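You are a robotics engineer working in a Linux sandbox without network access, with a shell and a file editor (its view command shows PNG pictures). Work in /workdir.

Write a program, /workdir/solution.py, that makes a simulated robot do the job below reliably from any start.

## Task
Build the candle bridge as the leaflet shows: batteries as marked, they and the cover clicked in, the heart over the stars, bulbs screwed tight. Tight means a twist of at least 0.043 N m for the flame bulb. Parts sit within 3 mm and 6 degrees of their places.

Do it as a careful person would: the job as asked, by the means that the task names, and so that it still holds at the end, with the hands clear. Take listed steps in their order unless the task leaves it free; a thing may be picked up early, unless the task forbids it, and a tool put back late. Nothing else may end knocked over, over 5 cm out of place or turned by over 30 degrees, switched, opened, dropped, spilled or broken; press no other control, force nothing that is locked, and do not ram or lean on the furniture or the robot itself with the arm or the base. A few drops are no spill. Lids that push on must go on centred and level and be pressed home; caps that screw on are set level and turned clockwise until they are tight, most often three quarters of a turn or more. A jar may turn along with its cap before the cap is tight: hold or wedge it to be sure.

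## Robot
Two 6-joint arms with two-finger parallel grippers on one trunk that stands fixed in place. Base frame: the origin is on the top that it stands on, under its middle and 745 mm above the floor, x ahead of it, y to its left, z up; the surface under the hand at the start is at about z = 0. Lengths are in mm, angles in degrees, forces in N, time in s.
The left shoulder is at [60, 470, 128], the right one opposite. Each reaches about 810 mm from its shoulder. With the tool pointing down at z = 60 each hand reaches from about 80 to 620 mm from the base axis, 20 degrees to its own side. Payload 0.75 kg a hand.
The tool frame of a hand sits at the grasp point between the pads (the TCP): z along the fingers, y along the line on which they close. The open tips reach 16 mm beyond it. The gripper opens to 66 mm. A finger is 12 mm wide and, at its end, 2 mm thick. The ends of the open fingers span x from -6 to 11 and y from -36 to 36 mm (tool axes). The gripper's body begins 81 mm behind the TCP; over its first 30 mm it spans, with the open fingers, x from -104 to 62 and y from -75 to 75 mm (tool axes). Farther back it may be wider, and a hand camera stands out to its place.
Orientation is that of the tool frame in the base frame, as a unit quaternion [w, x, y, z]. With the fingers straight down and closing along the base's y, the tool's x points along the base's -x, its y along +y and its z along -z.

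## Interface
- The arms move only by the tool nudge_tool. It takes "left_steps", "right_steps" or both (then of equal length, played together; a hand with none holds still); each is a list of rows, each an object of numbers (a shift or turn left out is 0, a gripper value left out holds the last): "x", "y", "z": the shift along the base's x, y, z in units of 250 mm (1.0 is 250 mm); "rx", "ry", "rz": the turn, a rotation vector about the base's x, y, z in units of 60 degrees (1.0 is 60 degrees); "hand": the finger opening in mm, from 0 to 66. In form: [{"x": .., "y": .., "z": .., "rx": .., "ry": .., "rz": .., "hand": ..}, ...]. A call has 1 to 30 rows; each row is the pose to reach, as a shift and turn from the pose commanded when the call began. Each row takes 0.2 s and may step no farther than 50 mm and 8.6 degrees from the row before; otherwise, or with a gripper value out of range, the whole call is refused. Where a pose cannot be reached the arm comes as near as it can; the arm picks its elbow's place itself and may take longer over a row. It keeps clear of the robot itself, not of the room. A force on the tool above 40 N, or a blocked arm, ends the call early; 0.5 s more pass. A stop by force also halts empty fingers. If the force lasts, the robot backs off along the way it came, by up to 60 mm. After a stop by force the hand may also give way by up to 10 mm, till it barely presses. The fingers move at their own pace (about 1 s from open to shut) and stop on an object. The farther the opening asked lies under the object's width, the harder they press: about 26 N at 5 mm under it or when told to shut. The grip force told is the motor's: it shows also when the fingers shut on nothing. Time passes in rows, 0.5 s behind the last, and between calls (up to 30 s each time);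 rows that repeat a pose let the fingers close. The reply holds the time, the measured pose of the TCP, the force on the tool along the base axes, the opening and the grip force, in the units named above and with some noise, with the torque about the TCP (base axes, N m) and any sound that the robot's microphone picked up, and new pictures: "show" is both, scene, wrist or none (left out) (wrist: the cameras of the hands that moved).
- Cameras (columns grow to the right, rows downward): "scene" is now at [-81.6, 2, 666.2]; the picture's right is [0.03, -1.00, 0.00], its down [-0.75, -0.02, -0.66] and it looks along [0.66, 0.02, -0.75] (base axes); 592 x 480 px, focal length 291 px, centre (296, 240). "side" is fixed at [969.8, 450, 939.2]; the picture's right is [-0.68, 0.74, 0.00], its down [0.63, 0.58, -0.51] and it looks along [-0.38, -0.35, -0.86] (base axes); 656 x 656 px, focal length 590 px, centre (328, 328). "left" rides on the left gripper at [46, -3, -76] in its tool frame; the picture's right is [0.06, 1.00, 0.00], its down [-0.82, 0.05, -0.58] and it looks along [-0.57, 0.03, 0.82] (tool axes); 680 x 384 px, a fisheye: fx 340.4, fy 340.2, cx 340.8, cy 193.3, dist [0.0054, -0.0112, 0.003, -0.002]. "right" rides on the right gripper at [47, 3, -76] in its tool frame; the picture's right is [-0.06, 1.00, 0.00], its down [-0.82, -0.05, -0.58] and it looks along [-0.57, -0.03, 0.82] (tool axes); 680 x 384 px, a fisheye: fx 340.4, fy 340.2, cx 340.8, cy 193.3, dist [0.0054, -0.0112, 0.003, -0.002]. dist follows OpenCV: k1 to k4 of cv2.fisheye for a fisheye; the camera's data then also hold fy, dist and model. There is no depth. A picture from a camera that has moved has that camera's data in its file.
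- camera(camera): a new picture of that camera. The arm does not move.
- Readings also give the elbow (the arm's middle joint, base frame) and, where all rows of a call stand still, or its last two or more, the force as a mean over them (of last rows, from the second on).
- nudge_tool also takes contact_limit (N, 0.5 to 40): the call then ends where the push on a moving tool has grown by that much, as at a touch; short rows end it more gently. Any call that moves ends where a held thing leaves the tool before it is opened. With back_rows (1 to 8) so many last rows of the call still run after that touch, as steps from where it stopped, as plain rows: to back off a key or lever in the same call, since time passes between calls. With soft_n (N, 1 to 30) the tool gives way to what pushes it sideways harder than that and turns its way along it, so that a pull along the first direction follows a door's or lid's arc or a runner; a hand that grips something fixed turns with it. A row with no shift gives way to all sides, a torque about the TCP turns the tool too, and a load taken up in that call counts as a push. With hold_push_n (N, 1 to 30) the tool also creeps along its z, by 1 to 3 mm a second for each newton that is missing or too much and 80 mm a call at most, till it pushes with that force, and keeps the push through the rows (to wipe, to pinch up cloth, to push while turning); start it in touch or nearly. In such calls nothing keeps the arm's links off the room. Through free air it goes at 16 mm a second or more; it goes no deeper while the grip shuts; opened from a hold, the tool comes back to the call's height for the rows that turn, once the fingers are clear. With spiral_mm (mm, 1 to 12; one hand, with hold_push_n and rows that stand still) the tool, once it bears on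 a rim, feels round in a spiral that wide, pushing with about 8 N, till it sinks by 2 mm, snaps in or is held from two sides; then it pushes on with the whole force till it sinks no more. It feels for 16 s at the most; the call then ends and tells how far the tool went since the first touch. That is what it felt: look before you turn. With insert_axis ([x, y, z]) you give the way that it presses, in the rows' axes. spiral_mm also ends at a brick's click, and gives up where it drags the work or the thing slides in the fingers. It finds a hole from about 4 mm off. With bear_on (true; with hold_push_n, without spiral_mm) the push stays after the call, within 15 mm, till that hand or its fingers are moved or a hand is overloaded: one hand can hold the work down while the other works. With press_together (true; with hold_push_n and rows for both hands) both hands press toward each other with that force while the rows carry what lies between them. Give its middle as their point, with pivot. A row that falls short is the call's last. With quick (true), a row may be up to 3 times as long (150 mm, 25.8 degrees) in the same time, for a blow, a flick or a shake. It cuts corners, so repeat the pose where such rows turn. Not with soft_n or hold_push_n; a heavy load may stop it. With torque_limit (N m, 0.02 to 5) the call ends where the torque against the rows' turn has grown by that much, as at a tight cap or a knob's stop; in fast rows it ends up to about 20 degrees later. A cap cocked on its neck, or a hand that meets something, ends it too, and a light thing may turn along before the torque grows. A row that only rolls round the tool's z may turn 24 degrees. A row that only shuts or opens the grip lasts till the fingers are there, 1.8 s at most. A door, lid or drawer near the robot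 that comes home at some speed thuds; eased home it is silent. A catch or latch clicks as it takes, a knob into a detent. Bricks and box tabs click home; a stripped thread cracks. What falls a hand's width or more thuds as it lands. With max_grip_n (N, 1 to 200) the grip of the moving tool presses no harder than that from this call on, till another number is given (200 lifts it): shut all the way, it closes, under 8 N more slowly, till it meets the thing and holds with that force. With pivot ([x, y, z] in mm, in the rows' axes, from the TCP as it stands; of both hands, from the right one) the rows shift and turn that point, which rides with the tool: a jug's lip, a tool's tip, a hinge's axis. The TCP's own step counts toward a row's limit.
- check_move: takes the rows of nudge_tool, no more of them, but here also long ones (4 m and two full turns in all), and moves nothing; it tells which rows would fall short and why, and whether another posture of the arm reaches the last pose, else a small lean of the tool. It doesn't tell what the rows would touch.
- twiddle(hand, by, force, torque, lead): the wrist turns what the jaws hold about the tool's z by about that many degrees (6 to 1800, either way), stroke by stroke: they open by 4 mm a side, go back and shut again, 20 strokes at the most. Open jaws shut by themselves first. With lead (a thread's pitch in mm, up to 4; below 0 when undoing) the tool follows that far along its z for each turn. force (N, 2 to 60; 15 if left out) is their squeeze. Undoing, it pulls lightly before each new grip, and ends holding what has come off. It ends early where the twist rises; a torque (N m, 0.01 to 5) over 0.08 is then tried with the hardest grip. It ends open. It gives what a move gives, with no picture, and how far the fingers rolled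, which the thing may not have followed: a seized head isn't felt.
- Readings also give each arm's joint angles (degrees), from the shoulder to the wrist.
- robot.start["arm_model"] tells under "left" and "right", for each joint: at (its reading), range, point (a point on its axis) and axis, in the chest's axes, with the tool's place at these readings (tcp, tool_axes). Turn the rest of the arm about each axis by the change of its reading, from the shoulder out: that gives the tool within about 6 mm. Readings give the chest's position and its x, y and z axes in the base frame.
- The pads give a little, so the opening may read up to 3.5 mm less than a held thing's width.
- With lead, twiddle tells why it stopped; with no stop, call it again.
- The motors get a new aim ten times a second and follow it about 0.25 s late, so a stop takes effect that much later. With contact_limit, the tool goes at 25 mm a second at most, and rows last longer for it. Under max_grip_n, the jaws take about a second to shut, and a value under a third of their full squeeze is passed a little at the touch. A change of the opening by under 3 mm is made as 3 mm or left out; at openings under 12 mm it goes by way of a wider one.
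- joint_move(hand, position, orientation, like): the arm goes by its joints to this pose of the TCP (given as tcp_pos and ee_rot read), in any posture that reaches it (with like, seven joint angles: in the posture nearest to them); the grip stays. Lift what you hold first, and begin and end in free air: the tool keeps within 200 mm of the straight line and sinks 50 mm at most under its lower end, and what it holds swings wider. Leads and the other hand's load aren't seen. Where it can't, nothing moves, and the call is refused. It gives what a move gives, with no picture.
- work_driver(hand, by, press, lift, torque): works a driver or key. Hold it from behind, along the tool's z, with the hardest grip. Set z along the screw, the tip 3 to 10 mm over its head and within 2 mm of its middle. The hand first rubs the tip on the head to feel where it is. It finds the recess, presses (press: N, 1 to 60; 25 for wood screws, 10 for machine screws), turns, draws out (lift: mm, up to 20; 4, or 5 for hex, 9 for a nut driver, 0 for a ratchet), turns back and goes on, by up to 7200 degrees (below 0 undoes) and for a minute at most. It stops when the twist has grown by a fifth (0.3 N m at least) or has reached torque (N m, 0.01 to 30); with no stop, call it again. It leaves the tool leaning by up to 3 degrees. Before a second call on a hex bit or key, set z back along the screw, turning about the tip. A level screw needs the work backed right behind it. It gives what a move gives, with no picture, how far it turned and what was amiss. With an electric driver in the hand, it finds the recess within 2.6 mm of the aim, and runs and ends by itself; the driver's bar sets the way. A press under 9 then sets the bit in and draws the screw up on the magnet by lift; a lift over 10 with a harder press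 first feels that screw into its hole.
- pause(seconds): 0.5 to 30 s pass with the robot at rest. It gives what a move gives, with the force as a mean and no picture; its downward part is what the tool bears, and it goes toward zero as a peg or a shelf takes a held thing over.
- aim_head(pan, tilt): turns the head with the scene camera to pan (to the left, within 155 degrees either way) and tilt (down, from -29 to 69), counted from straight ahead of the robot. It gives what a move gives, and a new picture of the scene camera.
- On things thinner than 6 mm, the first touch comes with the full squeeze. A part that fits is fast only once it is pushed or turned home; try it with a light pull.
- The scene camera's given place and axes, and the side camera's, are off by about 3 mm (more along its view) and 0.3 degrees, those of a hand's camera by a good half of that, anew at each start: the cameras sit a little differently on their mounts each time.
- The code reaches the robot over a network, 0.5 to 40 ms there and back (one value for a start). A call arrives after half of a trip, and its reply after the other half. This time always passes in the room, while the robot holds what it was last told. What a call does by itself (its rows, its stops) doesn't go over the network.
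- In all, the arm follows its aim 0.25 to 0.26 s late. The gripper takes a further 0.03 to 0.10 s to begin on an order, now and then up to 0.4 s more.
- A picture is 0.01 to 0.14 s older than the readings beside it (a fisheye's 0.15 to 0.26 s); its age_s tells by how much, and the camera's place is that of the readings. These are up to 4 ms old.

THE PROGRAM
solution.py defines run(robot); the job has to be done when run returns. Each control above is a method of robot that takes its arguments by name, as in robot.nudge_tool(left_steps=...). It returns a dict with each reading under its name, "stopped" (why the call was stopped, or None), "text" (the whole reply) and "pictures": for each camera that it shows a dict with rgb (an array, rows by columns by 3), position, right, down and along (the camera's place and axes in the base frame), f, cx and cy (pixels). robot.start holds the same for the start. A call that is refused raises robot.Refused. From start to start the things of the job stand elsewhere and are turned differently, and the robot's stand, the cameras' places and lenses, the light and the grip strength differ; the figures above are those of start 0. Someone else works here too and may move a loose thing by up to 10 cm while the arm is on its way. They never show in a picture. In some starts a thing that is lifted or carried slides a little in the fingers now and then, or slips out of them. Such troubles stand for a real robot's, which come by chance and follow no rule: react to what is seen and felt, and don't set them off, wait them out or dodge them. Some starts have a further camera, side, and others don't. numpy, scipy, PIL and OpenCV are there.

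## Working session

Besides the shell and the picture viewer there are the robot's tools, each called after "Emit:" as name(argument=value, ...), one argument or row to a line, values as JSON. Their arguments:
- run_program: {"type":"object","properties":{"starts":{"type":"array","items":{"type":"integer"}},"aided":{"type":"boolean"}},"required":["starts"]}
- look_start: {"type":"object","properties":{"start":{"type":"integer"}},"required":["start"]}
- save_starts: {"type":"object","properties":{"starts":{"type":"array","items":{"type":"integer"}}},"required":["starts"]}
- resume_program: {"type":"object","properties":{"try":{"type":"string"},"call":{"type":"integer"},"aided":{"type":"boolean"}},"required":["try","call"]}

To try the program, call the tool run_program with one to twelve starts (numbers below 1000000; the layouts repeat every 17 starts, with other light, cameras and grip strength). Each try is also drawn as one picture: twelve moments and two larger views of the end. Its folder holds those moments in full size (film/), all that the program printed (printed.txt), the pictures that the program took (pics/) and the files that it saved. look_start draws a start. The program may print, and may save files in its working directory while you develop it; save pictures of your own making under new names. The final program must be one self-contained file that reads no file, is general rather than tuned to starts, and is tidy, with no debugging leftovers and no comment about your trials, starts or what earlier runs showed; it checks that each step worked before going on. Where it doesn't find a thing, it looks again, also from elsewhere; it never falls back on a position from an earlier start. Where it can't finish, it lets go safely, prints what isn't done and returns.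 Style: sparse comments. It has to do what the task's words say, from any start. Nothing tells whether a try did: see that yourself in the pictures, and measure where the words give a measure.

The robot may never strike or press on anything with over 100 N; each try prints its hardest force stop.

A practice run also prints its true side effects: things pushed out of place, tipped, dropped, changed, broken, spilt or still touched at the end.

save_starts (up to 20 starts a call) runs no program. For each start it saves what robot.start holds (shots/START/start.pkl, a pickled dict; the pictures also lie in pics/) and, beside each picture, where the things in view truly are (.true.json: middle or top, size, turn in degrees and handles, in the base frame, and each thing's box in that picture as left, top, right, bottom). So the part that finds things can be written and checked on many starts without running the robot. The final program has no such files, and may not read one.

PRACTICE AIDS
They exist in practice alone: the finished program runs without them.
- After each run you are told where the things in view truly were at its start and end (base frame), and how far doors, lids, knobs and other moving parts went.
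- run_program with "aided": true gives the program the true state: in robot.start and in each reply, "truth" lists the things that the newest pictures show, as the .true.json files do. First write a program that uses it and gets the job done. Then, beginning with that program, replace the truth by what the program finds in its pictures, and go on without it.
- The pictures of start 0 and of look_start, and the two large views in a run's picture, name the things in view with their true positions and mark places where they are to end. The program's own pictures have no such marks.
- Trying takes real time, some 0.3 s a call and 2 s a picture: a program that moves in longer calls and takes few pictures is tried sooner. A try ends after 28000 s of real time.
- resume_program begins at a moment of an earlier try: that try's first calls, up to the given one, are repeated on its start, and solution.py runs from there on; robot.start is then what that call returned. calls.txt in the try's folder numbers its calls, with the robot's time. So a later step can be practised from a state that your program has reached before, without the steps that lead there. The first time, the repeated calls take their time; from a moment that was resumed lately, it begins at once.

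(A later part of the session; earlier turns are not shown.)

```bash
cd /workdir; cmp solution.py old/solution_045.py && echo same; diff -r src old/src_045 && echo src same; ls runs | tail -20; wc -l solution.py
```

```text
same
src same
044_start2
044_start4
044_start9
045_start100
045_start101
045_start102
045_start103
045_start104
045_start105
045_start106
045_start107
045_start108
045_start109
045_start110
045_start99
046_start109
047_start102
047_start104
047_start74
047_start78
2184 solution.py
```

```bash
cd /workdir; cat src/45_bench.py
```

```text
# ---------------------------------------------------------------- the bench: what is where, and how to get there

TIPS = at(-2.5, 0, -17)
TILTS = range(0, 46, 2)
SURE = .62
SHEET_RIM = np.linspace(SHEET, np.roll(SHEET, 1, 0), 40).reshape(-1, 3)
WEIGHTS = {'plinth': 4.5, 'battery': .7, 'cover': .4, 'arch': 1.6}


class Thing:
    """A thing lies free, or rides at its place on a host: another thing or an arm."""

    def __init__(self, kind, shape, pose):
        self.kind, self.shape, self.weight = kind, shape, WEIGHTS.get(kind, 0.)
        self.origin, self.askew = pose, False
        self.put(None, pose, 6.)

    @property
    def pose(self):
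        return self.place if self.host is None else self.host.pose @ self.place

    def put(self, host, place, doubt=3.):
        self.host, self.place, self.doubt, self.lost = host, place, doubt, False

    def part_of(self, other):
        return self is other or isinstance(self.host, Thing) and self.host.part_of(other)


def vantage(arm, eye, target):
    """The tool's pose that puts its camera at a point, looking at another."""
    T = downward(heading(target - eye), angle_between(target - eye, -Z) - 35)
    return shifted(T, eye - pos(T @ arm.mount))


class Bench:
    def __init__(self, robot):
        self.robot = robot
        self.arms = self.left, self.right = Arm(robot, 'left'), Arm(robot, 'right')
        self.things, self.trays, self.plinth, self.leaflet = [], [], None, None

    def add(self, kind, shape, pose):
        self.things.append(Thing(kind, shape, pose))
        return self.things[-1]

    def other(self, arm):
        return self.right if arm is self.left else self.left

    # ---- getting about

    def obstacles(self, arm, skip, points, within):
        """The solids near some points, but for the arm's own and the skipped things."""
        room, other = Shape(), self.other(arm)
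        if other not in skip:
            room.add(hand_shape(other.opening), other.pose)
        for thing in self.things:
            radius = np.linalg.norm(np.vstack(thing.shape.corners), axis=1).max()
            near = np.linalg.norm(points - pos(thing.pose), axis=1).min() < radius + within
            if near and thing not in skip and thing is not arm.held:
                room.add(thing.shape, thing.pose, edges=False)
        return room

    def clearance(self, arm, poses, skip=(), opening=None, load=True):
        hulls = [arm.hull(T, opening, load) for T in poses]
        room = self.obstacles(arm, skip, np.vstack([points[::3] for points, _ in hulls]), 70)
        room.box((-2000, -2000, -50), (2000, 2000, -4))
        gaps = [(room.gap(points) - radii).min() for points, radii in hulls]
        if self.leaflet and self.leaflet not in skip:
            gaps = np.minimum(gaps, [arm.elbow_room(T, carry(self.leaflet.pose, SHEET_RIM)) for T in poses])
        return np.array(gaps)

    def tucked(self, arm, T, spare=6.):
        """T, drawn in until the arm reaches it with its elbow clear of the leaflet."""
        for more in range(0, 40, 4):
            pose = arm.within(T, spare + more)
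            if not self.leaflet or arm.elbow_room(pose, carry(self.leaflet.pose, SHEET_RIM)) > 8:
                break
        return pose

    def choose(self, arm, options, poses, skip=(), opening=None, ease=20, load=False):
        """The first option for which the arm reaches all of poses(option) with ease and keeps clear."""
        gaps = {}
        for spare, margin in ((ease, 6), (14, 6), (8, 4), (2, 1)):
            for i, option in enumerate(options):
                if all(arm.reaches(T, spare) for T in poses(option)):
                    if i not in gaps:
                        gaps[i] = self.clearance(arm, poses(option), skip, opening, load).min()
                    if gaps[i] >= margin:
                        return option
        raise OutOfReach(f'the {arm.side} arm finds no posture for it')

    def route(self, arm, goal, margin):
        """A clear way to the goal: direct, or else up, across and down."""
        start, step = arm.pose, 16 if arm.held else 30
        ends = self.clearance(arm, [start, goal])
        best = -np.inf, -np.inf, None
        for height in (0, *np.arange(min(start[2, 3], goal[2, 3]) + 30, 420, 30)):
            a, b = (self.tucked(arm, up(T, height - T[2, 3])) if height > T[2, 3] else T for T in (start, goal))
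            rise, fall = ([] if A is B else line(A, B, step) for A, B in ((start, a), (b, goal)))
            poses = rise + arm.swing(a, b, 1.5 * step) + fall
            if not all(arm.reaches(T, -4) for T in poses):
                continue
            near = [np.array([norm(pos(T) - pos(end)) for T in poses]) for end in (start, goal)]
            need = np.minimum(np.minimum(ends[0] - 1 + .15 * near[0], ends[1] - 1 + .15 * near[1]), margin)
            gaps = self.clearance(arm, poses)
            if (gaps - need).min() > best[0]:
                best = (gaps - need).min(), gaps.min(), poses
            if best[0] >= 0:
                break
        spare, gap, poses = best
        if spare < -margin / 2 and gap < 3:
            raise Trouble(f'no clear way for the {arm.side} arm')
        return poses

    def travel(self, arm, goal, margin=22.):
        if not arm.follow(self.route(arm, goal, margin)):
            raise Trouble(f'the {arm.side} arm was stopped on its way')

    def home(self, arm):
        return at(310, arm.base[1, 3] * 1.08, 300) @ downward(0)

    def park(self, arm):
        if norm(pos(arm.pose) - pos(self.home(arm))) > 30:
            self.travel(arm, self.home(arm))

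    # ---- seeing

    def parts_of(self, thing):
        return [part for part in self.things if part.part_of(thing)]

    def whole(self, thing):
        """The shape of a thing with all that rides on it."""
        shape = Shape()
        for part in self.parts_of(thing):
            shape.add(part.shape, inv(thing.pose) @ part.pose)
        return shape

    def fit(self, arm, view, shape, pose, give, skip, **options):
        """Fits a shape, minding what else stands in the camera's way."""
        own = view.blocker
        sights = np.linspace(pos(view.pose), pos(pose), 6)
        view.blocker = Shape().add(own).add(self.obstacles(arm, skip, sights, 60), inv(view.pose), edges=False)
        fit = Fit(view, shape, pose, give, **options)
        view.blocker = own
        return fit

    def sight(self, arm, thing, view=None, least=.45):
        """Fits a free thing in the arm's picture; updates its pose and the arm's calibration."""
        view = view or arm.look()
        give = slack(thing.doubt, 7, 6, 6) if thing.askew else slack(thing.doubt, .2, .05, thing.doubt / 3)
        fit = self.fit(arm, view, self.whole(thing), thing.pose, give, self.parts_of(thing))
        if not fit.good(least, 20) or least >= SURE and fit.weakest < .3:
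            return None
        thing.put(None, arm.learn(fit) if fit.k else fit.pose)
        return fit

    def need(self, arm, thing, view=None, least=.45):
        fit = self.sight(arm, thing, view, least)
        if fit is None:
            raise Trouble(f'the {thing.kind} is not where it was')
        return fit
```

```bash
cd /workdir; cat src/60_steps.py
```

```text
# ---------------------------------------------------------------- the job

ORDER = (4, 0, 3, 1, 2)
PECKS = [(0, 0), (0, 0), (1, 0), (-1, 0), (0, 1), (0, -1), (1, 1), (-1, -1), (1, -1), (-1, 1)]
SLANTS = range(46, 60, 2)
LEAFLET_SHIFT, THREAD, PROUD = 40., 1080., 2.5
SHAPES = {'ring': ring_shape, 'sleeve': sleeve_shape, 'bulb': bulb_shape}
# Places for the left camera, in the plinth's frame.
BEFORE, BESIDE, NEARER = (150, -170, 230), (255, -48, 248), (60, -135, 215)
# For each part that goes on a post: grip height and reach, opening, width, squeeze, the height at which it sits on
# its step, and the depths at which it may be let go.
DRESSING = {'ring': (1.5, TIPS, 48, 36, 15, 0, (62, 50, 35, 22, 12)),
            'sleeve': (40, TIPS, 38, 21.8, 15, RING_FLOOR, (62, 50, 35)),
            'bulb': (BELLY, at(z=-10), 34, 19.4, 10, POST_TALL - LOOSE_DEPTH, (LOOSE_DEPTH + 1,))}


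def by_wall(T, side, tilt):
    """The tool's pose for holding the plinth by a long wall of its bay."""
    return level(T) @ at(0, 33.1 * side, 35) @ downward(180, tilt) @ at(-2.5)


def threading(pose, head, depth):
    """The poses that a hand passes with a part for a post; pose(z) holds the part that high over the post."""
    return [shifted(pose(18), turn(Z * head)[:3, 0] * 12), pose(4), pose(-depth)]


def far_reaching(hold):
    return abs(hold.keywords['tilt']) >= 24


def tilt_of(place):
    """The tilt at which a hand holds a round part upright."""
    return np.degrees(np.arctan2(-place[0, 2], -place[2, 2]))


class Job(Hands):
    def __init__(self, robot):
        super().__init__(robot)
        self.cover = self.arch = self.marks = self.stars_outward = None
        self.cells, self.parts = [], {}
        self.turned, self.twists = dict.fromkeys(ORDER, 0.), {arm.side: [] for arm in self.arms}

    def survey(self):
        for arm in self.arms:
            arm.go(arm.within(up(arm.pose, max(0, 330 - arm.pose[2, 3]))))
            arm.go(self.home(arm), 45.)
            arm.find_fingertips()
        view = self.head_view()
        self.things = []
        self.plinth, *self.trays, self.leaflet = (
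            self.add(kind, shape, self.spot(kind, shape, view)) for kind, shape in (
                ('plinth', plinth_shape()), ('left tray', tray_shape()), ('right tray', tray_shape()),
                ('leaflet', leaflet_shape())))
        left, right = (tray.pose for tray in self.trays)

        def part(kind, shape, tray, x, y, yaw=0):
            return self.add(kind, shape, tray @ flat(x, y, TRAY_Z, yaw) @ RESTS[kind])
        self.cells = [part('battery', cell_shape(), right, x, 74, 90) for x in (-25, 45, 115)]
        self.cover = part('cover', cover_shape(), right, 0, -10, 180)
        self.arch = part('arch', arch_shape(), right, 0, -86.5, 180)
        self.parts = {kind: {i: part(kind, SHAPES[kind](), left, 64 * (n - 2), y) for n, i in enumerate(ORDER)}
                      for kind, y in zip(SHAPES, (-75, 0, 75))}

    # ---- making room

    def strain(self, berth, leaflet):
        """How far the hands would have to tilt for a plinth there, against what each step can bear."""
        rim = carry(leaflet, SHEET_RIM)

        def tilt(arm, x, heights, head=None):
            point = carry(berth, (x, 0, 0))
            for angle in range(0, 60, 2):
                T = at(*point) @ downward(arm.bearing(point) if head is None else head, angle) @ TIPS
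                if all(arm.reaches(up(T, z), 10) and arm.elbow_room(up(T, z), rim) > 8 for z in heights):
                    return angle
            return 60
        tops = ARCH_Z + np.array(STEPS) + POST_TALL
        shares = [tilt(self.right, SEATS[2], (15, 50), 90) / 34, tilt(self.right, 0, (130, 158), 90) / 26]
        shares += [tilt(self.left, POSTS[i], tops[i] + np.array([-15, 50]), -78) / (27, 32)[i] for i in (0, 1)]
        shares += [min(tilt(arm, POSTS[i], [tops[i] + 7]) for arm in self.arms) / 10 for i in (1, 2)]
        return np.linalg.norm(shares, 4)

    def berth(self, leaflet):
        """The least strain, and the pose along the leaflet's foot and between the trays at which the plinth has it."""
        room = Shape().add(tray_shape(), self.trays[0].pose).add(tray_shape(), self.trays[1].pose)
        outline = skin((-168, -38, 1), (168, 38, 12), 12)
        poses = [leaflet @ flat(38 + 13, y - leaflet[1, 3], 0, 90) for y in range(-120, 160, 5)]
        poses = [T for T in poses if room.gap(carry(T, outline)).min() > 10][::2]
        if not poses:
            raise Trouble('no room for the plinth')
        return min(((self.strain(T, leaflet), T) for T in poses), key=lambda pair: pair[0])

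    def make_room(self):
        """Where the leaflet stands in the way of an arm, slides it a little toward the middle."""
        leaflet, origin = self.leaflet, self.leaflet.origin
        side = np.sign(origin[1, 3] - 45)
        if self.berth(origin)[0] < self.berth(origin @ at(y=-side * LEAFLET_SHIFT))[0] + .12:
            return
        arm = self.left if side > 0 else self.right
        for _ in range(3):
            self.park(arm)
            leaflet.put(None, self.spot('leaflet', leaflet.shape))
            rest = LEAFLET_SHIFT + side * (inv(origin) @ leaflet.pose)[1, 3]
            if -5 < rest < 12:
                return
            self.face(arm, leaflet.pose, (90, side * 90, 400), (-173, -side * 6, 0))
            # The sheet is too poor a gauge for the arm to keep what it learns from it.
            calibration = arm.errors, arm.covariance.copy()
            self.sight(arm, leaflet)
            hold = leaflet.pose @ at(SHEET[2, 0], side * 70, SHEET[2, 2]) @ turn(-Y * 30) @ downward(-side * 90)
            hold = hold @ at(z=20) @ TIPS
            self.travel(arm, hold @ at(z=-55))
            arm.go(hold, 12.)
            arm.settle(hold, 1., 2.)
            arm.fingers(0, max_grip_n=12)
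            arm.glide(shifted(hold, leaflet.pose[:3, 1] * -side * rest), 5.)
            arm.fingers(50)
            leaflet.put(None, leaflet.pose @ at(y=-side * rest))
            arm.go(arm.pose @ at(z=-55), 15.)
            arm.errors, arm.covariance = calibration
        raise Trouble('the leaflet did not slide')

    def carry_plinth(self):
        """Brings the plinth to where both hands reach all of it."""
        arm, plinth = self.left, self.plinth
        berth = self.berth(self.leaflet.pose)[1]

        def lifts(tilt):
            return [up(by_wall(T, -1, tilt), z) for T in (plinth.pose, berth) for z in (0, 25)]
        for _ in range(5):
            if arm.held is not plinth:
                self.locate(arm, plinth, yaw_of(plinth.pose) - 180)
                miss = twist_between(berth, plinth.pose)
                if norm(miss[:2]) < 9 and abs(miss[5]) < 3:
                    return
                if not any(all(arm.reaches(T, 40) for T in lifts(tilt)) for tilt in TILTS[:15]):
                    self.draw_plinth(berth @ at(y=-70))
                    continue
                tilt = self.choose(arm, TILTS, lifts, [plinth], 26, ease=40)
                self.grasp(arm, plinth, lambda T: by_wall(T, -1, tilt), 26, 9.8, 35)
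                arm.go(up(arm.pose, 24), 6.)
            self.inspect(arm)
            arm.go(up(berth, 24) @ inv(plinth.place), 12.)
            self.inspect(arm)
            arm.glide(berth @ inv(plinth.place), 6.)
            self.leave_plinth(berth)
        raise Trouble('the plinth is off its berth')

    def draw_plinth(self, goal):
        """Slides the plinth by the near wall of its bay, when it is too far off to be lifted."""
        arm, plinth = self.left, self.plinth

        def ends(option):
            return [leaning(by_wall(T, 1, option[1]), option[0]) for T in (plinth.pose, goal)]
        lean, tilt = self.choose(arm, list(product((0, 8, -8, 16, -16), TILTS[:18])), ends, [plinth], 26, ease=35)
        self.grasp(arm, plinth, lambda T: by_wall(T, 1, tilt), 26, 9.8, 35, 10, lean)
        arm.glide(up(leaning(by_wall(goal, 1, tilt), lean), 2), 8.)
        self.leave_plinth(plinth.pose)

    def leave_plinth(self, T):
        self.release(self.left, 26, None, flat(*pos(T)[:2], 0, yaw_of(T)))
        self.plinth.doubt = 6.
        self.left.go(self.left.pose @ at(z=-40), 15.)

    def read_plinth(self):
        """Sees which way each battery is marked, and on which side the stars are."""
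        arm, plinth = self.left, self.plinth
        self.face(arm, plinth.pose, (0, -100, 190), (0, 90, 0))
        view, end = arm.look(), lattice((14, 17, 20), range(-6, 7, 2), [8])
        self.need(arm, plinth, view, SURE)
        blues = [contrast(view, BLUE, plinth.pose @ at(x), end * (-1, 1, 1), end) for x in SEATS]
        if min(map(abs, blues)) < .08:
            raise Trouble('the marks are unclear')
        self.marks = [0 if blue > 0 else 180 for blue in blues]
        plinth.shape = plinth_shape(self.marks)
        stars = lattice(np.arange(-2, 3) * 33.3, [-38], (19, 21))
        self.stars_outward = contrast(view, RED, plinth.pose, stars + X * 16.6, stars) > .12
        self.park(arm)

    # ---- batteries, cover and arch

    def posture(self, place, hold, height, skip, opening, fits=lambda hold: True):
        """The first fitting hold with which the right hand can bring a thing to its place."""
        holds = [partial(hold, spin=spin, tilt=way * tilt)
                 for spin, way in ((0, 1), (180, -1), (180, 1), (0, -1)) for tilt in TILTS]
        return self.choose(self.right, list(filter(fits, holds)),
                           lambda hold: [up(hold(self.plinth.pose @ place), z) for z in (0, height)], skip, opening)

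    def takes(self, thing, hold):
        return all(self.right.reaches(hold(thing.pose) @ at(z=-d), 4) for d in (0, 45))

    def offset(self, arm, thing, view=None):
        """How a part is seen to lie from its place on the plinth, as a twist; None if it does not show there."""
        if view is None:
            view = arm.look()
            self.need(arm, self.plinth, view)
        for rise in (3, 25):
            give = slack(1.2, rise, 2, .5)
            fit = self.fit(arm, view, thing.shape, up(thing.pose, rise - 3), give, [thing], camera=False)
            if fit.good(.5, 12):
                return twist_between(thing.pose, fit.pose)
        return None

    def take_cell(self, cell, place):
        arm, plinth = self.right, self.plinth

        def hold(T, spin, tilt):
            # A shallow grip keeps the fingers off the walls of the bay.
            return T @ downward(spin, tilt) @ at(-2.5, 0, -11.5 - .1 * abs(tilt))
        posture = partial(self.posture, place, hold, 34, [plinth, *self.cells], 26)
        try:
            self.locate(arm, cell, yaw_of(cell.pose))
            cell.put(None, level(cell.pose) @ turn(Y * (angle_between(cell.pose[:3, 0], Z) - 90)))
            end = lattice((15, 17, 19), (-4, 0, 4), [12.5])
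            if contrast(arm.view, LIGHT, cell.pose, end, end * (-1, 1, 1) - 13.5 * X) < 0:
                cell.put(None, cell.pose @ flat(-13.5, 0, 0, 180))
                raise Trouble('the battery lies the other way round')
            miss = twist_between(plinth.pose @ place, cell.pose)
            if norm(miss[:2]) < 3.5 and norm(miss[3:]) < 9:
                cell.put(plinth, place)
                return
            grip = posture(lambda hold: self.takes(cell, hold)
                           and (not cell.askew or self.clearance(arm, [hold(cell.pose)], [cell], 42)[0] > 1))
        except OutOfReach:
            self.relay(arm, cell, posture(far_reaching))
            raise
        self.grasp(arm, cell, grip, 42, 26, 35)
        arm.go(up(arm.pose, 35), 15.)

    def fit_cell(self, cell, seat):
        arm, plinth = self.right, self.plinth
        place = flat(SEATS[seat], 0, SEAT_Z, self.marks[seat])

        def goal(along=0.):
            return plinth.pose @ at(along) @ place @ inv(cell.place)
        if cell.host is None:
            self.take_cell(cell, place)
        if cell.host is arm:
            self.travel(arm, arm.within(up(goal(), 35) @ at(z=-24)), 17.)
            self.need(arm, plinth, self.inspect(arm))
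            arm.go(up(goal(), 36), 15.)
            self.need(arm, plinth, self.inspect(arm))
            for along in (0, 2, -2, 4, -4):
                arm.settle(up(goal(along), 30))
                arm.glide(up(goal(along), 6), 6.)
                if cell.pose[2, 3] < SEAT_Z + 11.7:
                    break
                arm.go(up(goal(along), 32), 8.)
            else:
                raise Trouble('the battery caught on a contact')
            self.press(arm, goal(along), low=goal()[2, 3] + 5)
            if not arm.snapped and cell.pose[2, 3] > SEAT_Z + 6.5:
                raise Trouble('the battery did not enter its clips')
            self.release(arm, 29, plinth, place)
            arm.go(arm.pose @ at(z=-45), 10.)
        for x in (0, 14, -14):
            top = carry(cell.pose, (x, 0, 12))
            if arm.snapped or self.tamp(arm, top, yaw_of(plinth.pose), 12, PUSHES, [plinth, *self.cells]) > 5.5:
                break
        miss = self.offset(arm, cell)
        if not arm.snapped and (miss is None or miss[2] > 1):
            self.lose(cell)
            raise Trouble('the battery did not click in')

    def observe(self, stand):
        self.face(self.left, self.plinth.pose, stand, (20, 0, PLINTH_TOP))

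    def watch(self, give):
        """Measures with the left camera how the right hand's load lies to the plinth; returns the remaining doubt."""
        eye, thing, plinth = self.left, self.right.held, self.plinth
        view = eye.look()
        host = self.fit(eye, view, self.whole(plinth), plinth.pose, slack(2., .2, .05, .5), self.parts_of(plinth))
        if not host.good(.45, 40):
            raise Trouble('the plinth is not where it was')
        view.pose = plinth.pose @ inv(host.pose) @ host.camera
        sight = pos(thing.pose) - pos(view.pose)
        blur = np.c_[lever(pos(thing.pose) - pos(plinth.pose)) @ host.spread(), np.r_[.008 * sight, 0, 0, 0]]
        fit = self.fit(eye, view, thing.shape, thing.pose, np.c_[give, blur], [thing], camera=False)
        if not fit.good(SURE, 30):
            give = np.diag([6., 6., 6., 4., 4., 4.])
            fit = self.fit(eye, view, thing.shape, thing.pose, np.c_[give, blur], [thing], camera=False)
        if not fit.good(.45, 30):
            raise Trouble(f'the {thing.kind} sits badly in the fingers')
        self.reseat(self.right, twisted(thing.pose, give @ fit.z[:6]))
        left = give @ np.linalg.inv(fit.information + np.eye(len(fit.z)))[:6, :6] @ give.T
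        return np.linalg.cholesky(left + np.diag([.4, .4, .4, .15, .15, .15]) ** 2)

    def bring(self, place, height, stand, margin):
        """Posts the left camera at a stand, then carries the right hand's load over its place."""
        self.observe(stand)
        self.plinth.doubt = 6.
        self.need(self.left, self.plinth)
        self.travel(self.right, up(self.plinth.pose @ place, height) @ inv(self.right.held.place), margin)
< truncated lines 294-402 >
... T @ at(z=87) @ downward(spin, tilt) @ TIPS
        if arch.host is None:
            self.locate(arm, arch, yaw_of(arch.pose))
            hold = self.posture(place, by_middle, 30, [arch], 24, partial(self.takes, arch))
            self.grasp(arm, arch, hold, 44, 24, 45)
            arm.go(up(arm.pose, 32), 10.)
        if arch.host is arm:
            self.bring(place, 30, BESIDE, 22.)
            for aside, spin in PECKS:
                goal = self.align(place @ flat(0, .9 * aside, 0, .4 * spin), TENON + 6, [BESIDE])
                arm.glide(up(goal, TENON - 10), 3.)
                if arch.pose[2, 3] < ARCH_Z + TENON - 6.5:
                    break
                arm.go(up(goal, TENON + 6), 6.)
            else:
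                raise Trouble('the tenons did not enter')
            arm.glide(goal, 3.)
            self.watch(np.diag([1., 1., 1., .5, .5, .5]))
            for force in PUSHES[:5]:
                arm.bear(up(goal, arm.pose[2, 3] - goal[2, 3]), force)
                if arch.pose[2, 3] < ARCH_Z + 2.5:
                    break
            if arch.pose[2, 3] > ARCH_Z + 8:
                raise Trouble('the tenons are stuck')
            self.release(arm, 44, plinth, place)
            arm.go(arm.within(arm.pose @ at(z=-100)), 15.)
        miss = self.review(arch)
        if miss is None:
            raise Trouble('the arch is not on the plinth')
        if miss[2] > PROUD:
            self.tamp(arm, carry(arch.pose, (0, 0, STEPS[2])), yaw_of(plinth.pose), 17, PUSHES[:5], [arch])
            raise Trouble('the arch stood proud')

    # ---- rings, sleeves and bulbs

    def review(self, thing):
        """Looks at a part on the bridge, from more places unless it is plainly home; returns its least offset."""
        misses = []
        self.park(self.right)
        for stand in (BEFORE, NEARER, BESIDE):
            self.face(self.left, self.plinth.pose, stand, pos(inv(self.plinth.pose) @ thing.pose))
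            miss = self.offset(self.left, thing)
            misses += [] if miss is None else [miss]
            if misses and misses[-1][2] < PROUD:
                break
        return min(misses, key=lambda miss: miss[2], default=None)

    def post(self, i):
        """The top of a post."""
        return self.arch.pose @ at(POSTS[i], 0, STEPS[i] + POST_TALL)

    def find_post(self, arm, i, view):
        self.need(arm, self.plinth, view)
        fit = self.fit(arm, view, post_shape(), self.post(i) @ at(z=-POST_TALL), slack(1., .3, .2, 0), [self.arch],
                       camera=False)
        return fit.pose @ at(z=POST_TALL) if fit.good(.5, 10) else self.post(i)

    def peer(self, arm, i, poses, head):
        """The pose, shifted as little as may be from one of these, from which a post's top shows past the load."""
        socket = carry(self.post(i), skin((-10, -10, -14), (10, 10, 2), 5))
        shifts = carry(turn(Z * head), lattice(range(-56, 33, 8), range(-32, 33, 8), [0]))
        options = [(arm.view.clear(carry(inv(shifted(T, shift) @ arm.mount), socket)).mean() - norm(shift) / 200,
                    shifted(T, shift)) for T in poses for shift in shifts if arm.reaches(shifted(T, shift), 2)]
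        options.sort(key=lambda option: -option[0])
        return self.choose(arm, [T for _, T in options[:40]], lambda T: [T], ease=14, load=True)

    def stack(self, i):
        return [self.parts[kind][i] for kind in DRESSING]

    def headings(self, arm, i):
        """A hand's headings at a post, the easiest first."""
        side, bearing = np.sign(arm.base[1, 3]), arm.bearing(pos(self.post(i)))
        return sorted(side * np.arange(-110, -5, 8), key=lambda head: abs(head - (bearing - side * 90) / 2))

    def take_part(self, part, i):
        arm = self.left
        grip, reach, opening, width, squeeze, _, depths = DRESSING[part.kind]

        def hold(T, head, tilt):
            return T @ at(z=grip) @ downward(head, tilt) @ (reach if tilt in TILTS else at(z=-10))

        def onto_post(option):
            return threading(lambda z: hold(at(*pos(self.post(i)) + Z * z), *option), option[0], depths[-1])

        def easiest(tilts):
            options = [(head, tilt) for tilt in tilts for head in self.headings(arm, i)]
            return self.choose(arm, options, onto_post, self.stack(i), width + 6)[1]
        try:
            self.locate(arm, part, 0)
            # A part that lies on its side is taken aslant, and goes on its post with the hand aslant the other way.
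            fallen = lean_of(part.pose) > 45
            tilt = easiest(SLANTS if fallen else TILTS)
            head = self.choose(arm, [0] if fallen else sorted(range(-135, 136, 15), key=abs),
                               lambda h: [hold(part.pose, h, tilt) @ at(z=-d) for d in (0, 35)], [part], opening)
        except OutOfReach:
            if part.askew and (part.kind == 'ring' or lean_of(part.pose) > 45):
                self.relay(arm, part, partial(hold, head=0, tilt=easiest(TILTS if part.kind == 'ring' else SLANTS)))
            raise
        self.grasp(arm, part, lambda T: hold(T, head, tilt), opening, width, 35, squeeze)
        arm.go(up(arm.pose, 30), 15.)

    def thread_part(self, arm, part, i):
        """Lowers the held part over its post as far as the hand can go."""
        *_, width, _, _, depths = DRESSING[part.kind]

        def over(top, head, height):
            T = upright(downward(head, tilt_of(part.place)) @ part.place)
            return at(*(pos(top) + Z * height - pos(T))) @ T @ inv(part.place)

        def passes(head):
            return threading(partial(over, self.post(i), head), head, depths[-1])
        self.inspect(arm)
        try:
            head = self.choose(arm, self.headings(arm, i), passes, self.stack(i), width + 6)
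        except OutOfReach:
            heads = arm.bearing(pos(self.post(i))) + np.array(sorted(range(-160, 161, 20), key=abs))
            head = self.choose(arm, heads, lambda head: passes(head)[1:], self.stack(i), width + 6)
        self.travel(arm, self.peer(arm, i, [self.tucked(arm, over(self.post(i), head, z)) for z in (50, 60)], head))
        self.sight(arm, self.plinth, self.inspect(arm))
        for peck in PECKS:
            self.travel(arm, self.peer(arm, i, [over(self.post(i), head, z) for z in (12, 20)], head))
            top = shifted(self.find_post(arm, i, self.inspect(arm)), np.r_[peck, 0])
            arm.go(over(top, head, 6), 8.)
            arm.settle(over(top, head, 5), .3)
            arm.glide(over(top, head, -7), 2.5)
            if part.pose[2, 3] < top[2, 3] - 3.5:
                break
            arm.go(over(top, head, 8), 6.)
        else:
            raise Trouble(f'the {part.kind} did not go on')
        depth = self.choose(arm, depths, lambda d: [over(top, head, -d)], self.stack(i), width + 6)
        arm.glide(over(top, head, -depth), 6.)
        if part.pose[2, 3] > top[2, 3] - min(depth - 3.5, 12):
            raise Trouble(f'the {part.kind} caught on its post')

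    def dress(self, kind, i):
        part = self.parts[kind][i]
        arm = self.right if part.host is self.right else self.left
        *_, width, _, height, _ = DRESSING[kind]
        seat = at(POSTS[i], 0, STEPS[i] + height)
        if part.lost and norm(pos(inv(self.post(i)) @ part.pose)[:2]) < 8:
            part.put(self.arch, seat)
        self.park(self.other(arm))
        if part.host is None:
            self.take_part(part, i)
        if part.host is arm:
            self.thread_part(arm, part, i)
            self.release(arm, width + 7, self.arch, seat)
            self.turned[i] = 0.
            self.withdraw(arm)
        if kind == 'sleeve':
            # Up here it stands against the white leaflet.
            part.shape = sleeve_shape(ANY, ANY)
        miss = self.review(part)
        if miss is None:
            part.shape = SHAPES[kind]()
            self.lose(part)
            self.search(arm, part)
            raise Trouble(f'the {kind} fell off')
        if miss[2] > PROUD and kind != 'bulb':
            rim = carry(part.pose, Z * (RING_FLOOR if kind == 'ring' else 65))
            self.tamp(arm, rim + miss[:3], self.headings(arm, i)[0], 16, PUSHES[:2], [self.arch, *self.stack(i)])
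            raise Trouble(f'the {kind} stood proud')

    def stroke_for(self, arm, i, tilt):
        """The longest run of headings through which the hand can roll round a bulb at that tilt."""
        belly, toward = carry(self.parts['bulb'][i].pose, Z * BELLY), arm.bearing(pos(self.post(i)))
        own = [*self.stack(i), self.other(arm)]
        best, run = [], []
        for off in range(160, -161, -10):
            T = at(*belly) @ downward(toward + off, tilt, toward) @ at(z=-10)
            free = (tilt * abs(np.sin(off * RAD)) < 6.5 and arm.reaches(T, 7)
                    and self.clearance(arm, [T], own, 28)[0] > 4)
            run = run + [toward + off] if free else []
            best = max(best, run, key=len)
        return best

    def find_bulb(self, arm, i, give):
        """Fits a bulb near where it stands in its socket after the turns that it has had."""
        bulb, view = self.parts['bulb'][i], arm.look()
        bulb.place[2, 3] = STEPS[i] + POST_TALL - np.interp(self.turned[i], (0, THREAD), (LOOSE_DEPTH, TIGHT_DEPTH))
        self.sight(arm, self.plinth, view)
        return Fit(view, bulb.shape, bulb.pose, give, camera=False)

    def check_thread(self, arm, i, opening):
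        """A gripped bulb that has left its socket would fall; it stays in the hand, to be set in again."""
        bulb, fit = self.parts['bulb'][i], self.find_bulb(arm, i, slack(4, 4, 12, 0))
        seen, miss = fit.good(.6, 25), twist_between(bulb.pose, fit.pose)
        if (norm(miss[:3]) > 4.5 or norm(miss[3:]) > 12) if seen else abs(arm.opening - opening) > .6:
            arm.hold(bulb, inv(arm.pose) @ (fit.pose if seen else bulb.pose))
            raise Trouble('the bulb came out of its socket')

    def screw(self, i):
        bulb = self.parts['bulb'][i]
        if bulb.host is not self.arch:
            self.dress('bulb', i)
        for tilt, arm in ((tilt, arm) for tilt in range(0, 20, 2) for arm in self.arms):
            heads = self.stroke_for(arm, i, tilt)
            if len(heads) > 4:
                break
        else:
            raise Trouble('no arm reaches the bulb')
        self.park(self.other(arm))
        toward = arm.bearing(pos(self.post(i)))

        def hold(T, head=heads[0]):
            return at(*carry(T, Z * BELLY)) @ downward(head, tilt, toward) @ at(z=-10)

        def seen():
            for _ in range(2):
                fit = self.find_bulb(arm, i, slack(1.5, 1.5, 1.5, 0))
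                if fit.good(.45, 15):
                    return fit.pose
            self.lose(bulb)
            raise Trouble('the bulb is not in its socket')
        middle = heads[len(heads) // 2]
        self.overlook(arm, carry(bulb.pose, Z * 50), toward, 25)
        T = seen()
        arm.fingers(30)
        self.travel(arm, self.tucked(arm, up(hold(T, middle), 42)))
        arm.go(hold(T, middle), 10.)
        arm.roll(middle - heads[0])
        squeeze, proof = 10, 0
        while self.turned[i] < 2 * THREAD + 300:
            arm.settle(hold(seen()), .35, 1.)
            arm.fingers(0, max_grip_n=squeeze)
            opening, loose = arm.opening, self.turned[i] < 200
            if not 15 < opening < 21:
                raise Trouble('missed the bulb')
            arm.bear(arm.pose, 4 if loose else 2)
            rolled, tight = self.stroke(arm, heads[0] - heads[-1], THREAD - 180 - self.turned[i])
            self.turned[i] += rolled
            arm.rest()
            if loose:
                self.check_thread(arm, i, opening)
            arm.fingers(28)
            # A stop counts once it has held through fresh grips; an early one has to hold through more.
            proof = proof + 1 + (self.turned[i] > THREAD - 60) if tight else 0
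            if proof >= 4:
                arm.roll(heads[0] - middle - rolled)
                self.withdraw(arm)
                return
            arm.roll(-rolled)
            squeeze += 2 * (self.turned[i] > THREAD + 270 and not tight)
        raise Trouble('the bulb does not come tight')

    def stroke(self, arm, length, free):
        """Rolls the held bulb on, in long strides while it is sure to be free; tells how far, and if it came tight."""
        rolled, earlier = 0, self.twists[arm.side]
        while rolled + 20 <= length:
            stride = min(60 if rolled < free else 20, length - rolled)
            arm.roll(stride)
            rolled += stride
            usual, twists = np.median(earlier + [.04] * 3), [arm.twist]
            while twists[0] > usual + .04 and len(twists) < 6:
                arm.roll(2.)
                rolled += 2
                twists.append(arm.twist)
            if len(twists) > 1 and np.mean(twists[1:]) > usual + .05:
                return rolled, True
            if free > -180:
                earlier.append(twists[0])
        return rolled, False

    def look_over(self):
        """The bulbs hold all else on the posts."""
        for i, bulb in self.parts['bulb'].items():
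            if self.review(bulb) is None:
                raise Trouble(f'bulb {i + 1} has left its socket')

    # ---- the whole

    def steps(self):
        yield 'survey', self.survey
        yield 'making room', self.make_room
        yield 'plinth', self.carry_plinth
        yield 'markings', self.read_plinth
        for seat, cell in enumerate(self.cells):
            yield f'battery {seat + 1}', partial(self.fit_cell, cell, seat)
        yield 'cover', self.fit_cover
        yield 'heart', self.face_heart
        yield 'arch', self.fit_arch
        for kind in DRESSING:
            for i in ORDER:
                yield f'{kind} {i + 1}', partial(self.dress, kind, i)
                if kind == 'bulb':
                    yield f'tightening bulb {i + 1}', partial(self.screw, i)
        yield 'last look', self.look_over

    def attempt(self, name, step, tries=10):
        for again in range(tries):
            try:
                if again:
                    self.recover()
                if again in (3, 6, 9) and self.plinth and self.plinth.host is None:
                    self.search(self.left, self.plinth)
                step()
                return True
            except (Trouble, self.robot.Refused, ValueError, cv2.error) as trouble:
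                print(f'{name}: {trouble}')
        return False

    def finish(self):
        for arm in self.arms:
            if not self.attempt('clearing the hands', partial(self.set_back, arm), 3) and arm.held:
                print(f'the {arm.side} hand still holds the {arm.held.kind}')


def run(robot):
    job = Job(robot)
    failed = next((name for name, step in job.steps() if not job.attempt(name, step)), None)
    job.finish()
    print(f'not done: {failed} and all steps after it' if failed else 'the candle bridge is built')
```

```bash
cd /workdir; cat src/50_job.py
```

```text
# ---------------------------------------------------------------- handling

PINCH = np.array([2.5, 0, 12])
PUSHES = (4, 8, 12, 16, 20, 24, 28)
# For each large thing: its possible headings, and where on the bench to seek it.
LARGE = {'plinth': (range(0, 180, 4), (230, 720), (-620, 620)),
         'left tray': (range(-44, 46, 3), (230, 720), (100, 700)),
         'right tray': (range(-44, 46, 3), (230, 720), (-700, 0)),
         'leaflet': (range(-20, 21, 2), (0, 330), (-420, 420))}
# For each thing that may fall: a frame at the place to take it by as it lies, and its width and length there.
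HANDLES = {'battery': (at(), 26, 50), 'cover': (at(z=11), 12, 190), 'ring': (at(z=7), 36, 36),
           'sleeve': (at(z=32.5) @ turn(Y * -90), 21.8, 65), 'bulb': (at(z=25) @ turn(Y * -90), 19.4, 50)}
LOOKOUTS = lattice((300, 440, 580), range(-585, 600, 130), [0])


def leaning(T, lean):
    """A tool pose, leant toward one of its fingers."""
    return T @ at(*PINCH) @ turn(X * lean) @ at(*-PINCH)


def approach(T, hold):
    return [hold(T) @ at(z=-d) for d in (0, 35)]


class Hands(Bench):
    def head_view(self, pan=0., tilt=48.):
        return View(self.robot.aim_head(pan=pan, tilt=tilt)['pictures']['scene'])

    def spot(self, kind, shape, view=None):
        """Finds one of the large things with the head camera."""
        for aim in ((0, 48), (0, 40), (15, 55), (-15, 55)):
            view = view or self.head_view(*aim)
            (T, cover), = scan(view, kind.split()[-1], *LARGE[kind])
            fit = Fit(view, shape, T @ at(x=94 * (kind == 'leaflet')), slack(10, 0, 0, 3))
            if cover > .3 and fit.good(.4):
                return fit.pose
            view = None
        raise Trouble(f'the {kind} is not in sight')

    def face(self, arm, T, eye, target):
        """Brings the camera of an open hand to a point of the frame T, looking at another."""
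        pose = self.tucked(arm, vantage(arm, carry(T, eye), carry(T, target)))
        if norm(twist_between(arm.pose, pose)) > 8:
            self.travel(arm, pose)
        if arm.opening < OPEN - 3:
            arm.fingers(OPEN)

    def overlook(self, arm, point, head, away=85., lean=0.):
        """Holds the open hand over a point."""
        def pose(option):
            return at(*point) @ downward(*option[:2]) @ turn(X * lean) @ TIPS @ at(z=-away - option[2])
        heads = head, head - 25, head + 25, arm.bearing(point)
        options = [(head, tilt, more) for more, head, tilt in product((0, 40, 80), heads, TILTS[::2])]
        self.travel(arm, pose(self.choose(arm, options, lambda option: [pose(option)], opening=OPEN)))
        if arm.opening < OPEN - 3:
            arm.fingers(OPEN)

    def locate(self, arm, thing, head, lean=0.):
        """Measures a thing from above; if it is gone, searches for it."""
        for last in (thing.lost, True):
            if last:
                self.search(arm, thing)
                self.park(self.other(arm))
            corners = carry(thing.pose, np.vstack(thing.shape.corners))
            top = np.r_[(corners.min(0) + corners.max(0))[:2] / 2, corners[:, 2].max()]
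            self.overlook(arm, top + carry(turn(Z * head), -12 * X), head, 70, lean)
            if (self.need if last else self.sight)(arm, thing, least=SURE):
                return

    def ground(self, thing, points):
        """The height on which a thing would come to rest at each point."""
        levels = [(tray, TRAY_LONG, TRAY_WIDE, TRAY_Z) for tray in self.trays] + [(self.plinth, 336, 76, PLINTH_TOP)]
        if thing.kind == 'battery':
            levels.append((self.plinth, 184, 56, CLIPS_Z))
        heights = np.zeros(points.shape[:-1])
        for under, long, wide, height in levels:
            within = (abs(carry(inv(under.pose), points)[..., :2]) < (long / 2, wide / 2)).all(-1)
            heights = np.where(within & (under is not thing), height, heights)
        return heights

    def lose(self, thing):
        """Notes that a thing has fallen."""
        point = pos(thing.pose)
        thing.put(None, flat(*point[:2], self.ground(thing, point), yaw_of(thing.pose)) @ RESTS.get(thing.kind, at()))
        thing.lost = True

    def search(self, arm, thing):
        """Looks all round for a thing that is not where it was."""
        if thing.kind in LARGE:
            for each in self.arms:
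                self.park(each)
            found = self.spot(thing.kind, self.whole(thing))
            thing.put(None, found @ turn(Z * 180 * (abs(wrap(yaw_of(found) - yaw_of(thing.pose))) > 90)), 6.)
            return
        last, tried = pos(thing.pose), []
        for point in [last, *sorted(LOOKOUTS, key=lambda point: norm(point - last))]:
            for guess in (pos(fit.pose) for fit in self.recognise(arm, thing, point, 220, .5)):
                if all(norm(guess - other) > 25 for other in tried):
                    tried.append(guess)
                    for fit in self.recognise(arm, thing, guess, 40, .7):
                        thing.put(None, fit.pose, 6.)
                        thing.shape, thing.askew = fit.shape, True
                        return
        raise Trouble(f'the {thing.kind} is nowhere to be seen')

    def recognise(self, arm, thing, point, span, least):
        """Looks at the ground round a point; returns the fits of a small thing that may lie there, the best first."""
        if norm((point - pos(arm.base))[:2]) > 620:
            arm = self.left if point[1] > 0 else self.right
        self.park(self.other(arm))
        head, height = arm.bearing(point), self.ground(thing, point) + PATCHES[thing.kind][1]
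        try:
            self.overlook(arm, carry(flat(*point[:2], height, head), (-20 - span / 6, 0, 0)), head, 60 + span / 2)
        except Trouble:
            return []
        view, fits = arm.look(), []
        others = self.obstacles(arm, [thing], point[None], 400)
        view.blocker.add(others, inv(view.pose), edges=False)
        shapes = (cover_shape(GREY), cover_shape(ANY)) if thing.kind == 'cover' else (thing.shape,)
        for way in (way for way in RESTS if way.endswith(thing.kind)):
            long, wide = PATCHES[way][2:]
            yaws = yaw_of(thing.pose) + (np.arange(-90, 90, 10) if long > wide else np.zeros(1))
            xs, ys = point[:2, None] + (-span, span)
            spots = scan(view, way, yaws, xs, ys, 2 + span // 70, partial(self.ground, thing))
            starts = [T @ turn(Z * spin) @ RESTS[way] @ turn(Y * pitch) for T, cover in spots if cover > .12
                      for spin, pitch in [(0, 0), *TUMBLES.get(way, ())]]
            fits += [Fit(view, shape, T, slack(10, 8, 10, 12), camera=False) for T in starts for shape in shapes]
        twins = [pos(other.pose) for other in self.things if other.kind == thing.kind and other is not thing]

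        def likely(fit):
            # The marks in the bay look like batteries, and the leaflet has pictures of all parts.
            place = pos(fit.pose)
            in_bay = span < 100 and self.ground(thing, place) == CLIPS_Z
            x, y, _ = carry(inv(self.leaflet.pose), place)
            return (fit.good(least, 45 if in_bay else 25) and fit.extent() > 24 and (x > 0 or abs(y) > SHEET[1, 1])
                    and coloured(fit.lining(), PATCHES[thing.kind][0]).mean() > .12
                    and all(norm(place - twin) > 19 for twin in twins))
        return sorted(filter(likely, fits), key=lambda fit: fit.seen / 2 - fit.matched)

    def grasp(self, arm, thing, hold, opening, width, away, squeeze=200, lean=0.):
        """Takes a thing; hold(pose) gives the tool's pose for it."""
        def aim(away=0.):
            return leaning(hold(thing.pose), lean) @ at(z=-away)
        self.travel(arm, aim(away))
        self.need(arm, thing, least=SURE)
        arm.fingers(opening)
        arm.settle(aim(away), 1., 3.)
        arm.go(aim(4), 12.)
        arm.settle(aim(), .6, 1.2, tries=6)
        arm.fingers(0, max_grip_n=squeeze)
        if not width - 4.5 < arm.opening < width + 2 + abs(lean) / 3:
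            raise Trouble(f'missed the {thing.kind}')
        # The jaws centre and square the thing; what remains of the miss is a slide and a turn between them.
        miss = inv(arm.pose) @ hold(thing.pose)
        slide = np.r_[carry(miss, PINCH) - PINCH, rotvec(miss)] * (1, 0, 1, 0, 1, 0)
        arm.hold(thing, twisted(inv(hold(thing.pose)) @ thing.pose, slide, PINCH))

    def clearings(self, thing):
        """Poses at which a thing would lie on open ground, the nearest first."""
        rest = RESTS.get('fallen ' + thing.kind, RESTS[thing.kind])
        places = lattice(range(400, 561, 25), range(-125, 226, 35), [0])
        room = self.obstacles(self.left, [thing, *self.arms], places, 130)
        corners = np.vstack(thing.shape.corners)
        hull = skin(corners.min(0), corners.max(0), 20)
        places = sorted(places[room.gap(places + Z * 10) > 50], key=lambda place: norm(place - pos(thing.pose)))
        poses = [flat(*place, yaw) @ rest for place in places for yaw in range(0, 360, 30)]
        return [T for T in poses if room.gap(carry(T, hull)).min() > 15]

    def serves(self, arm, thing, poses, opening):
        return (all(arm.reaches(T, 20) for T in poses)
                and self.clearance(arm, poses, [thing, *self.arms], opening).min() > 3)

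    def move(self, arm, thing, hold, width, goal):
        self.park(self.other(arm))
        self.locate(arm, thing, arm.bearing(pos(thing.pose)))
        self.grasp(arm, thing, hold, width + 9, width, 35, 15)
        thing.origin, arm.relaying = goal, True
        arm.go(up(arm.pose, 30), 10.)
        self.set_back(arm)

    def relay(self, taker, thing, hold):
        """Moves a thing that lies in a tight spot to open ground, where an arm has room for that hold."""
        handle, across, along = HANDLES[thing.kind]

        def by_handle(T, spin, tilt, lean, shift):
            return leaning(T @ handle @ at(shift) @ downward(spin, tilt) @ at(-2.5, 0, -11.5), lean)
        spots = self.clearings(thing)
        # Failing a spot that suits the taker, any will do as a stage on the way.
        spots = ([spot for spot in spots if self.serves(taker, thing, approach(spot, hold), 48)]
                 + sorted(spots, key=lambda spot: norm(pos(spot) - pos(taker.base))))
        shifts = (0, 12, -12) if thing.kind in ('battery', 'sleeve') else (0,)
        grips = [(across, (0, 180), (0, 10, -10, 20, -20), shifts)] + [(along, (90, -90), (0,), (0,))] * (along < 57)
        # The fingers may reach down the sloping rim of a tray and, if need be, graze the walls of the battery bay.
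        skips = [[thing, *self.trays], [thing, self.plinth]][:1 + (self.ground(thing, pos(thing.pose)) == CLIPS_Z)]
        for skip, arm, (width, spins, leans, shifts) in product(skips, (taker, self.other(taker)), grips):
            options = [partial(by_handle, spin=spin, tilt=sign * tilt, lean=lean, shift=shift)
                       for tilt, lean, shift, sign, spin in product(range(0, 49, 12), leans, shifts, (1, -1), spins)]
            try:
                grip = self.choose(arm, options, partial(approach, thing.pose), [*skip, *self.arms], width + 9, 45)
            except OutOfReach:
                continue
            for spot in spots:
                if self.serves(arm, thing, approach(spot, grip), width + 12):
                    return self.move(arm, thing, grip, width, up(spot, -1))
        raise Trouble(f'the {thing.kind} lies where no hand gets at it')

    def play(self, arm, sizes=(2, .5, 2, 2, 3, 1.5)):
        """The twists that the held thing may take in the fingers."""
        T = arm.pose
        return lever(pos(arm.held.pose) - carry(T, PINCH)) @ np.kron(np.eye(2), T[:3, :3]) @ np.diag(sizes)

    def reseat(self, arm, T):
        """Takes in the pose at which the held thing is seen, unless the fingers could not hold it so."""
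        place = inv(arm.pose) @ T
        if norm(carry(place @ inv(arm.grip), PINCH) - PINCH) > 20:
            arm.held.place = arm.grip
            raise Trouble(f'the {arm.held.kind} sits badly in the fingers')
        arm.held.place = place

    def inspect(self, arm):
        """A picture in which it is measured how the held thing sits in the fingers."""
        view, thing = arm.look(), arm.held
        fit = Fit(view, thing.shape, thing.pose, self.play(arm), camera=False)
        if not fit.good(SURE):
            wider = Fit(view, thing.shape, thing.pose, 3 * self.play(arm), camera=False)
            fit = wider if wider.share > fit.share + .08 else fit
        if not fit.good(.45, 10):
            raise Trouble(f'the {thing.kind} sits badly in the fingers')
        self.reseat(arm, fit.pose)
        view.blocker.add(thing.shape, inv(view.pose) @ fit.pose, edges=False)
        return view

    def release(self, arm, opening, host, place):
        arm.rest()
        arm.let_go().put(host, place)
        arm.fingers(opening)

    def press(self, arm, goal, forces=PUSHES, low=-np.inf):
        """Pushes down ever harder until something snaps, or the hand stalls below a height."""
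        for force in forces:
            height = arm.pose[2, 3]
            if arm.snapped or not arm.bear(up(goal, height - goal[2, 3]), force):
                return
            if height - 1 < arm.pose[2, 3] < low:
                return

    def tamp(self, arm, point, head, opening, forces, skip):
        """Presses on a point with the tips of the empty fingers; tells how high over it they stayed."""
        def pose(tilt, height=0.):
            return at(*point) @ at(z=height) @ downward(head, tilt) @ at(-2.5 - min(tilt / 2, 4.5), 0, -17)
        tilt = self.choose(arm, TILTS, lambda t: [pose(t, z) for z in (0, 30)], skip, opening)
        self.travel(arm, pose(tilt, 30))
        arm.fingers(opening)
        arm.go(pose(tilt, 14), 8.)
        arm.settle(pose(tilt, 12), .7, 2.)
        arm.glide(pose(tilt), 4.)
        self.press(arm, pose(tilt), forces)
        height = arm.pose[2, 3] - pose(tilt)[2, 3]
        arm.rest()
        arm.go(pose(tilt, 30), 8.)
        return height

    def withdraw(self, arm):
        """Rises until the hand and its load are clear."""
        arm.rest()
        for _ in range(4):
            if self.clearance(arm, [arm.pose], [self.leaflet])[0] > 18:
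                break
            arm.glide(self.tucked(arm, up(arm.pose, 24), 2), 8.)

    def recover(self):
        for thing in self.things:
            thing.doubt = max(thing.doubt, 8.)
        for arm in self.arms:
            if arm.dropped:
                self.lose(arm.dropped)
                arm.dropped = None
            if not arm.held and arm.opening < 45:
                arm.fingers(max(arm.opening, arm.span) + 6)
            self.withdraw(arm)
            if arm.relaying:
                self.set_back(arm)

    def set_back(self, arm):
        """Returns what a hand holds to where it was taken from, and clears the hand."""
        if not arm.held and arm.opening < 45:
            arm.fingers(max(arm.opening, arm.span) + 6)
        self.withdraw(arm)
        if arm.held:
            thing = arm.held
            goal = thing.origin @ inv(arm.grip)
            self.travel(arm, self.tucked(arm, up(goal, 30)))
            arm.glide(goal, 5.)
            self.release(arm, arm.span + 12, None, thing.origin)
            self.withdraw(arm)
        self.park(arm)
```

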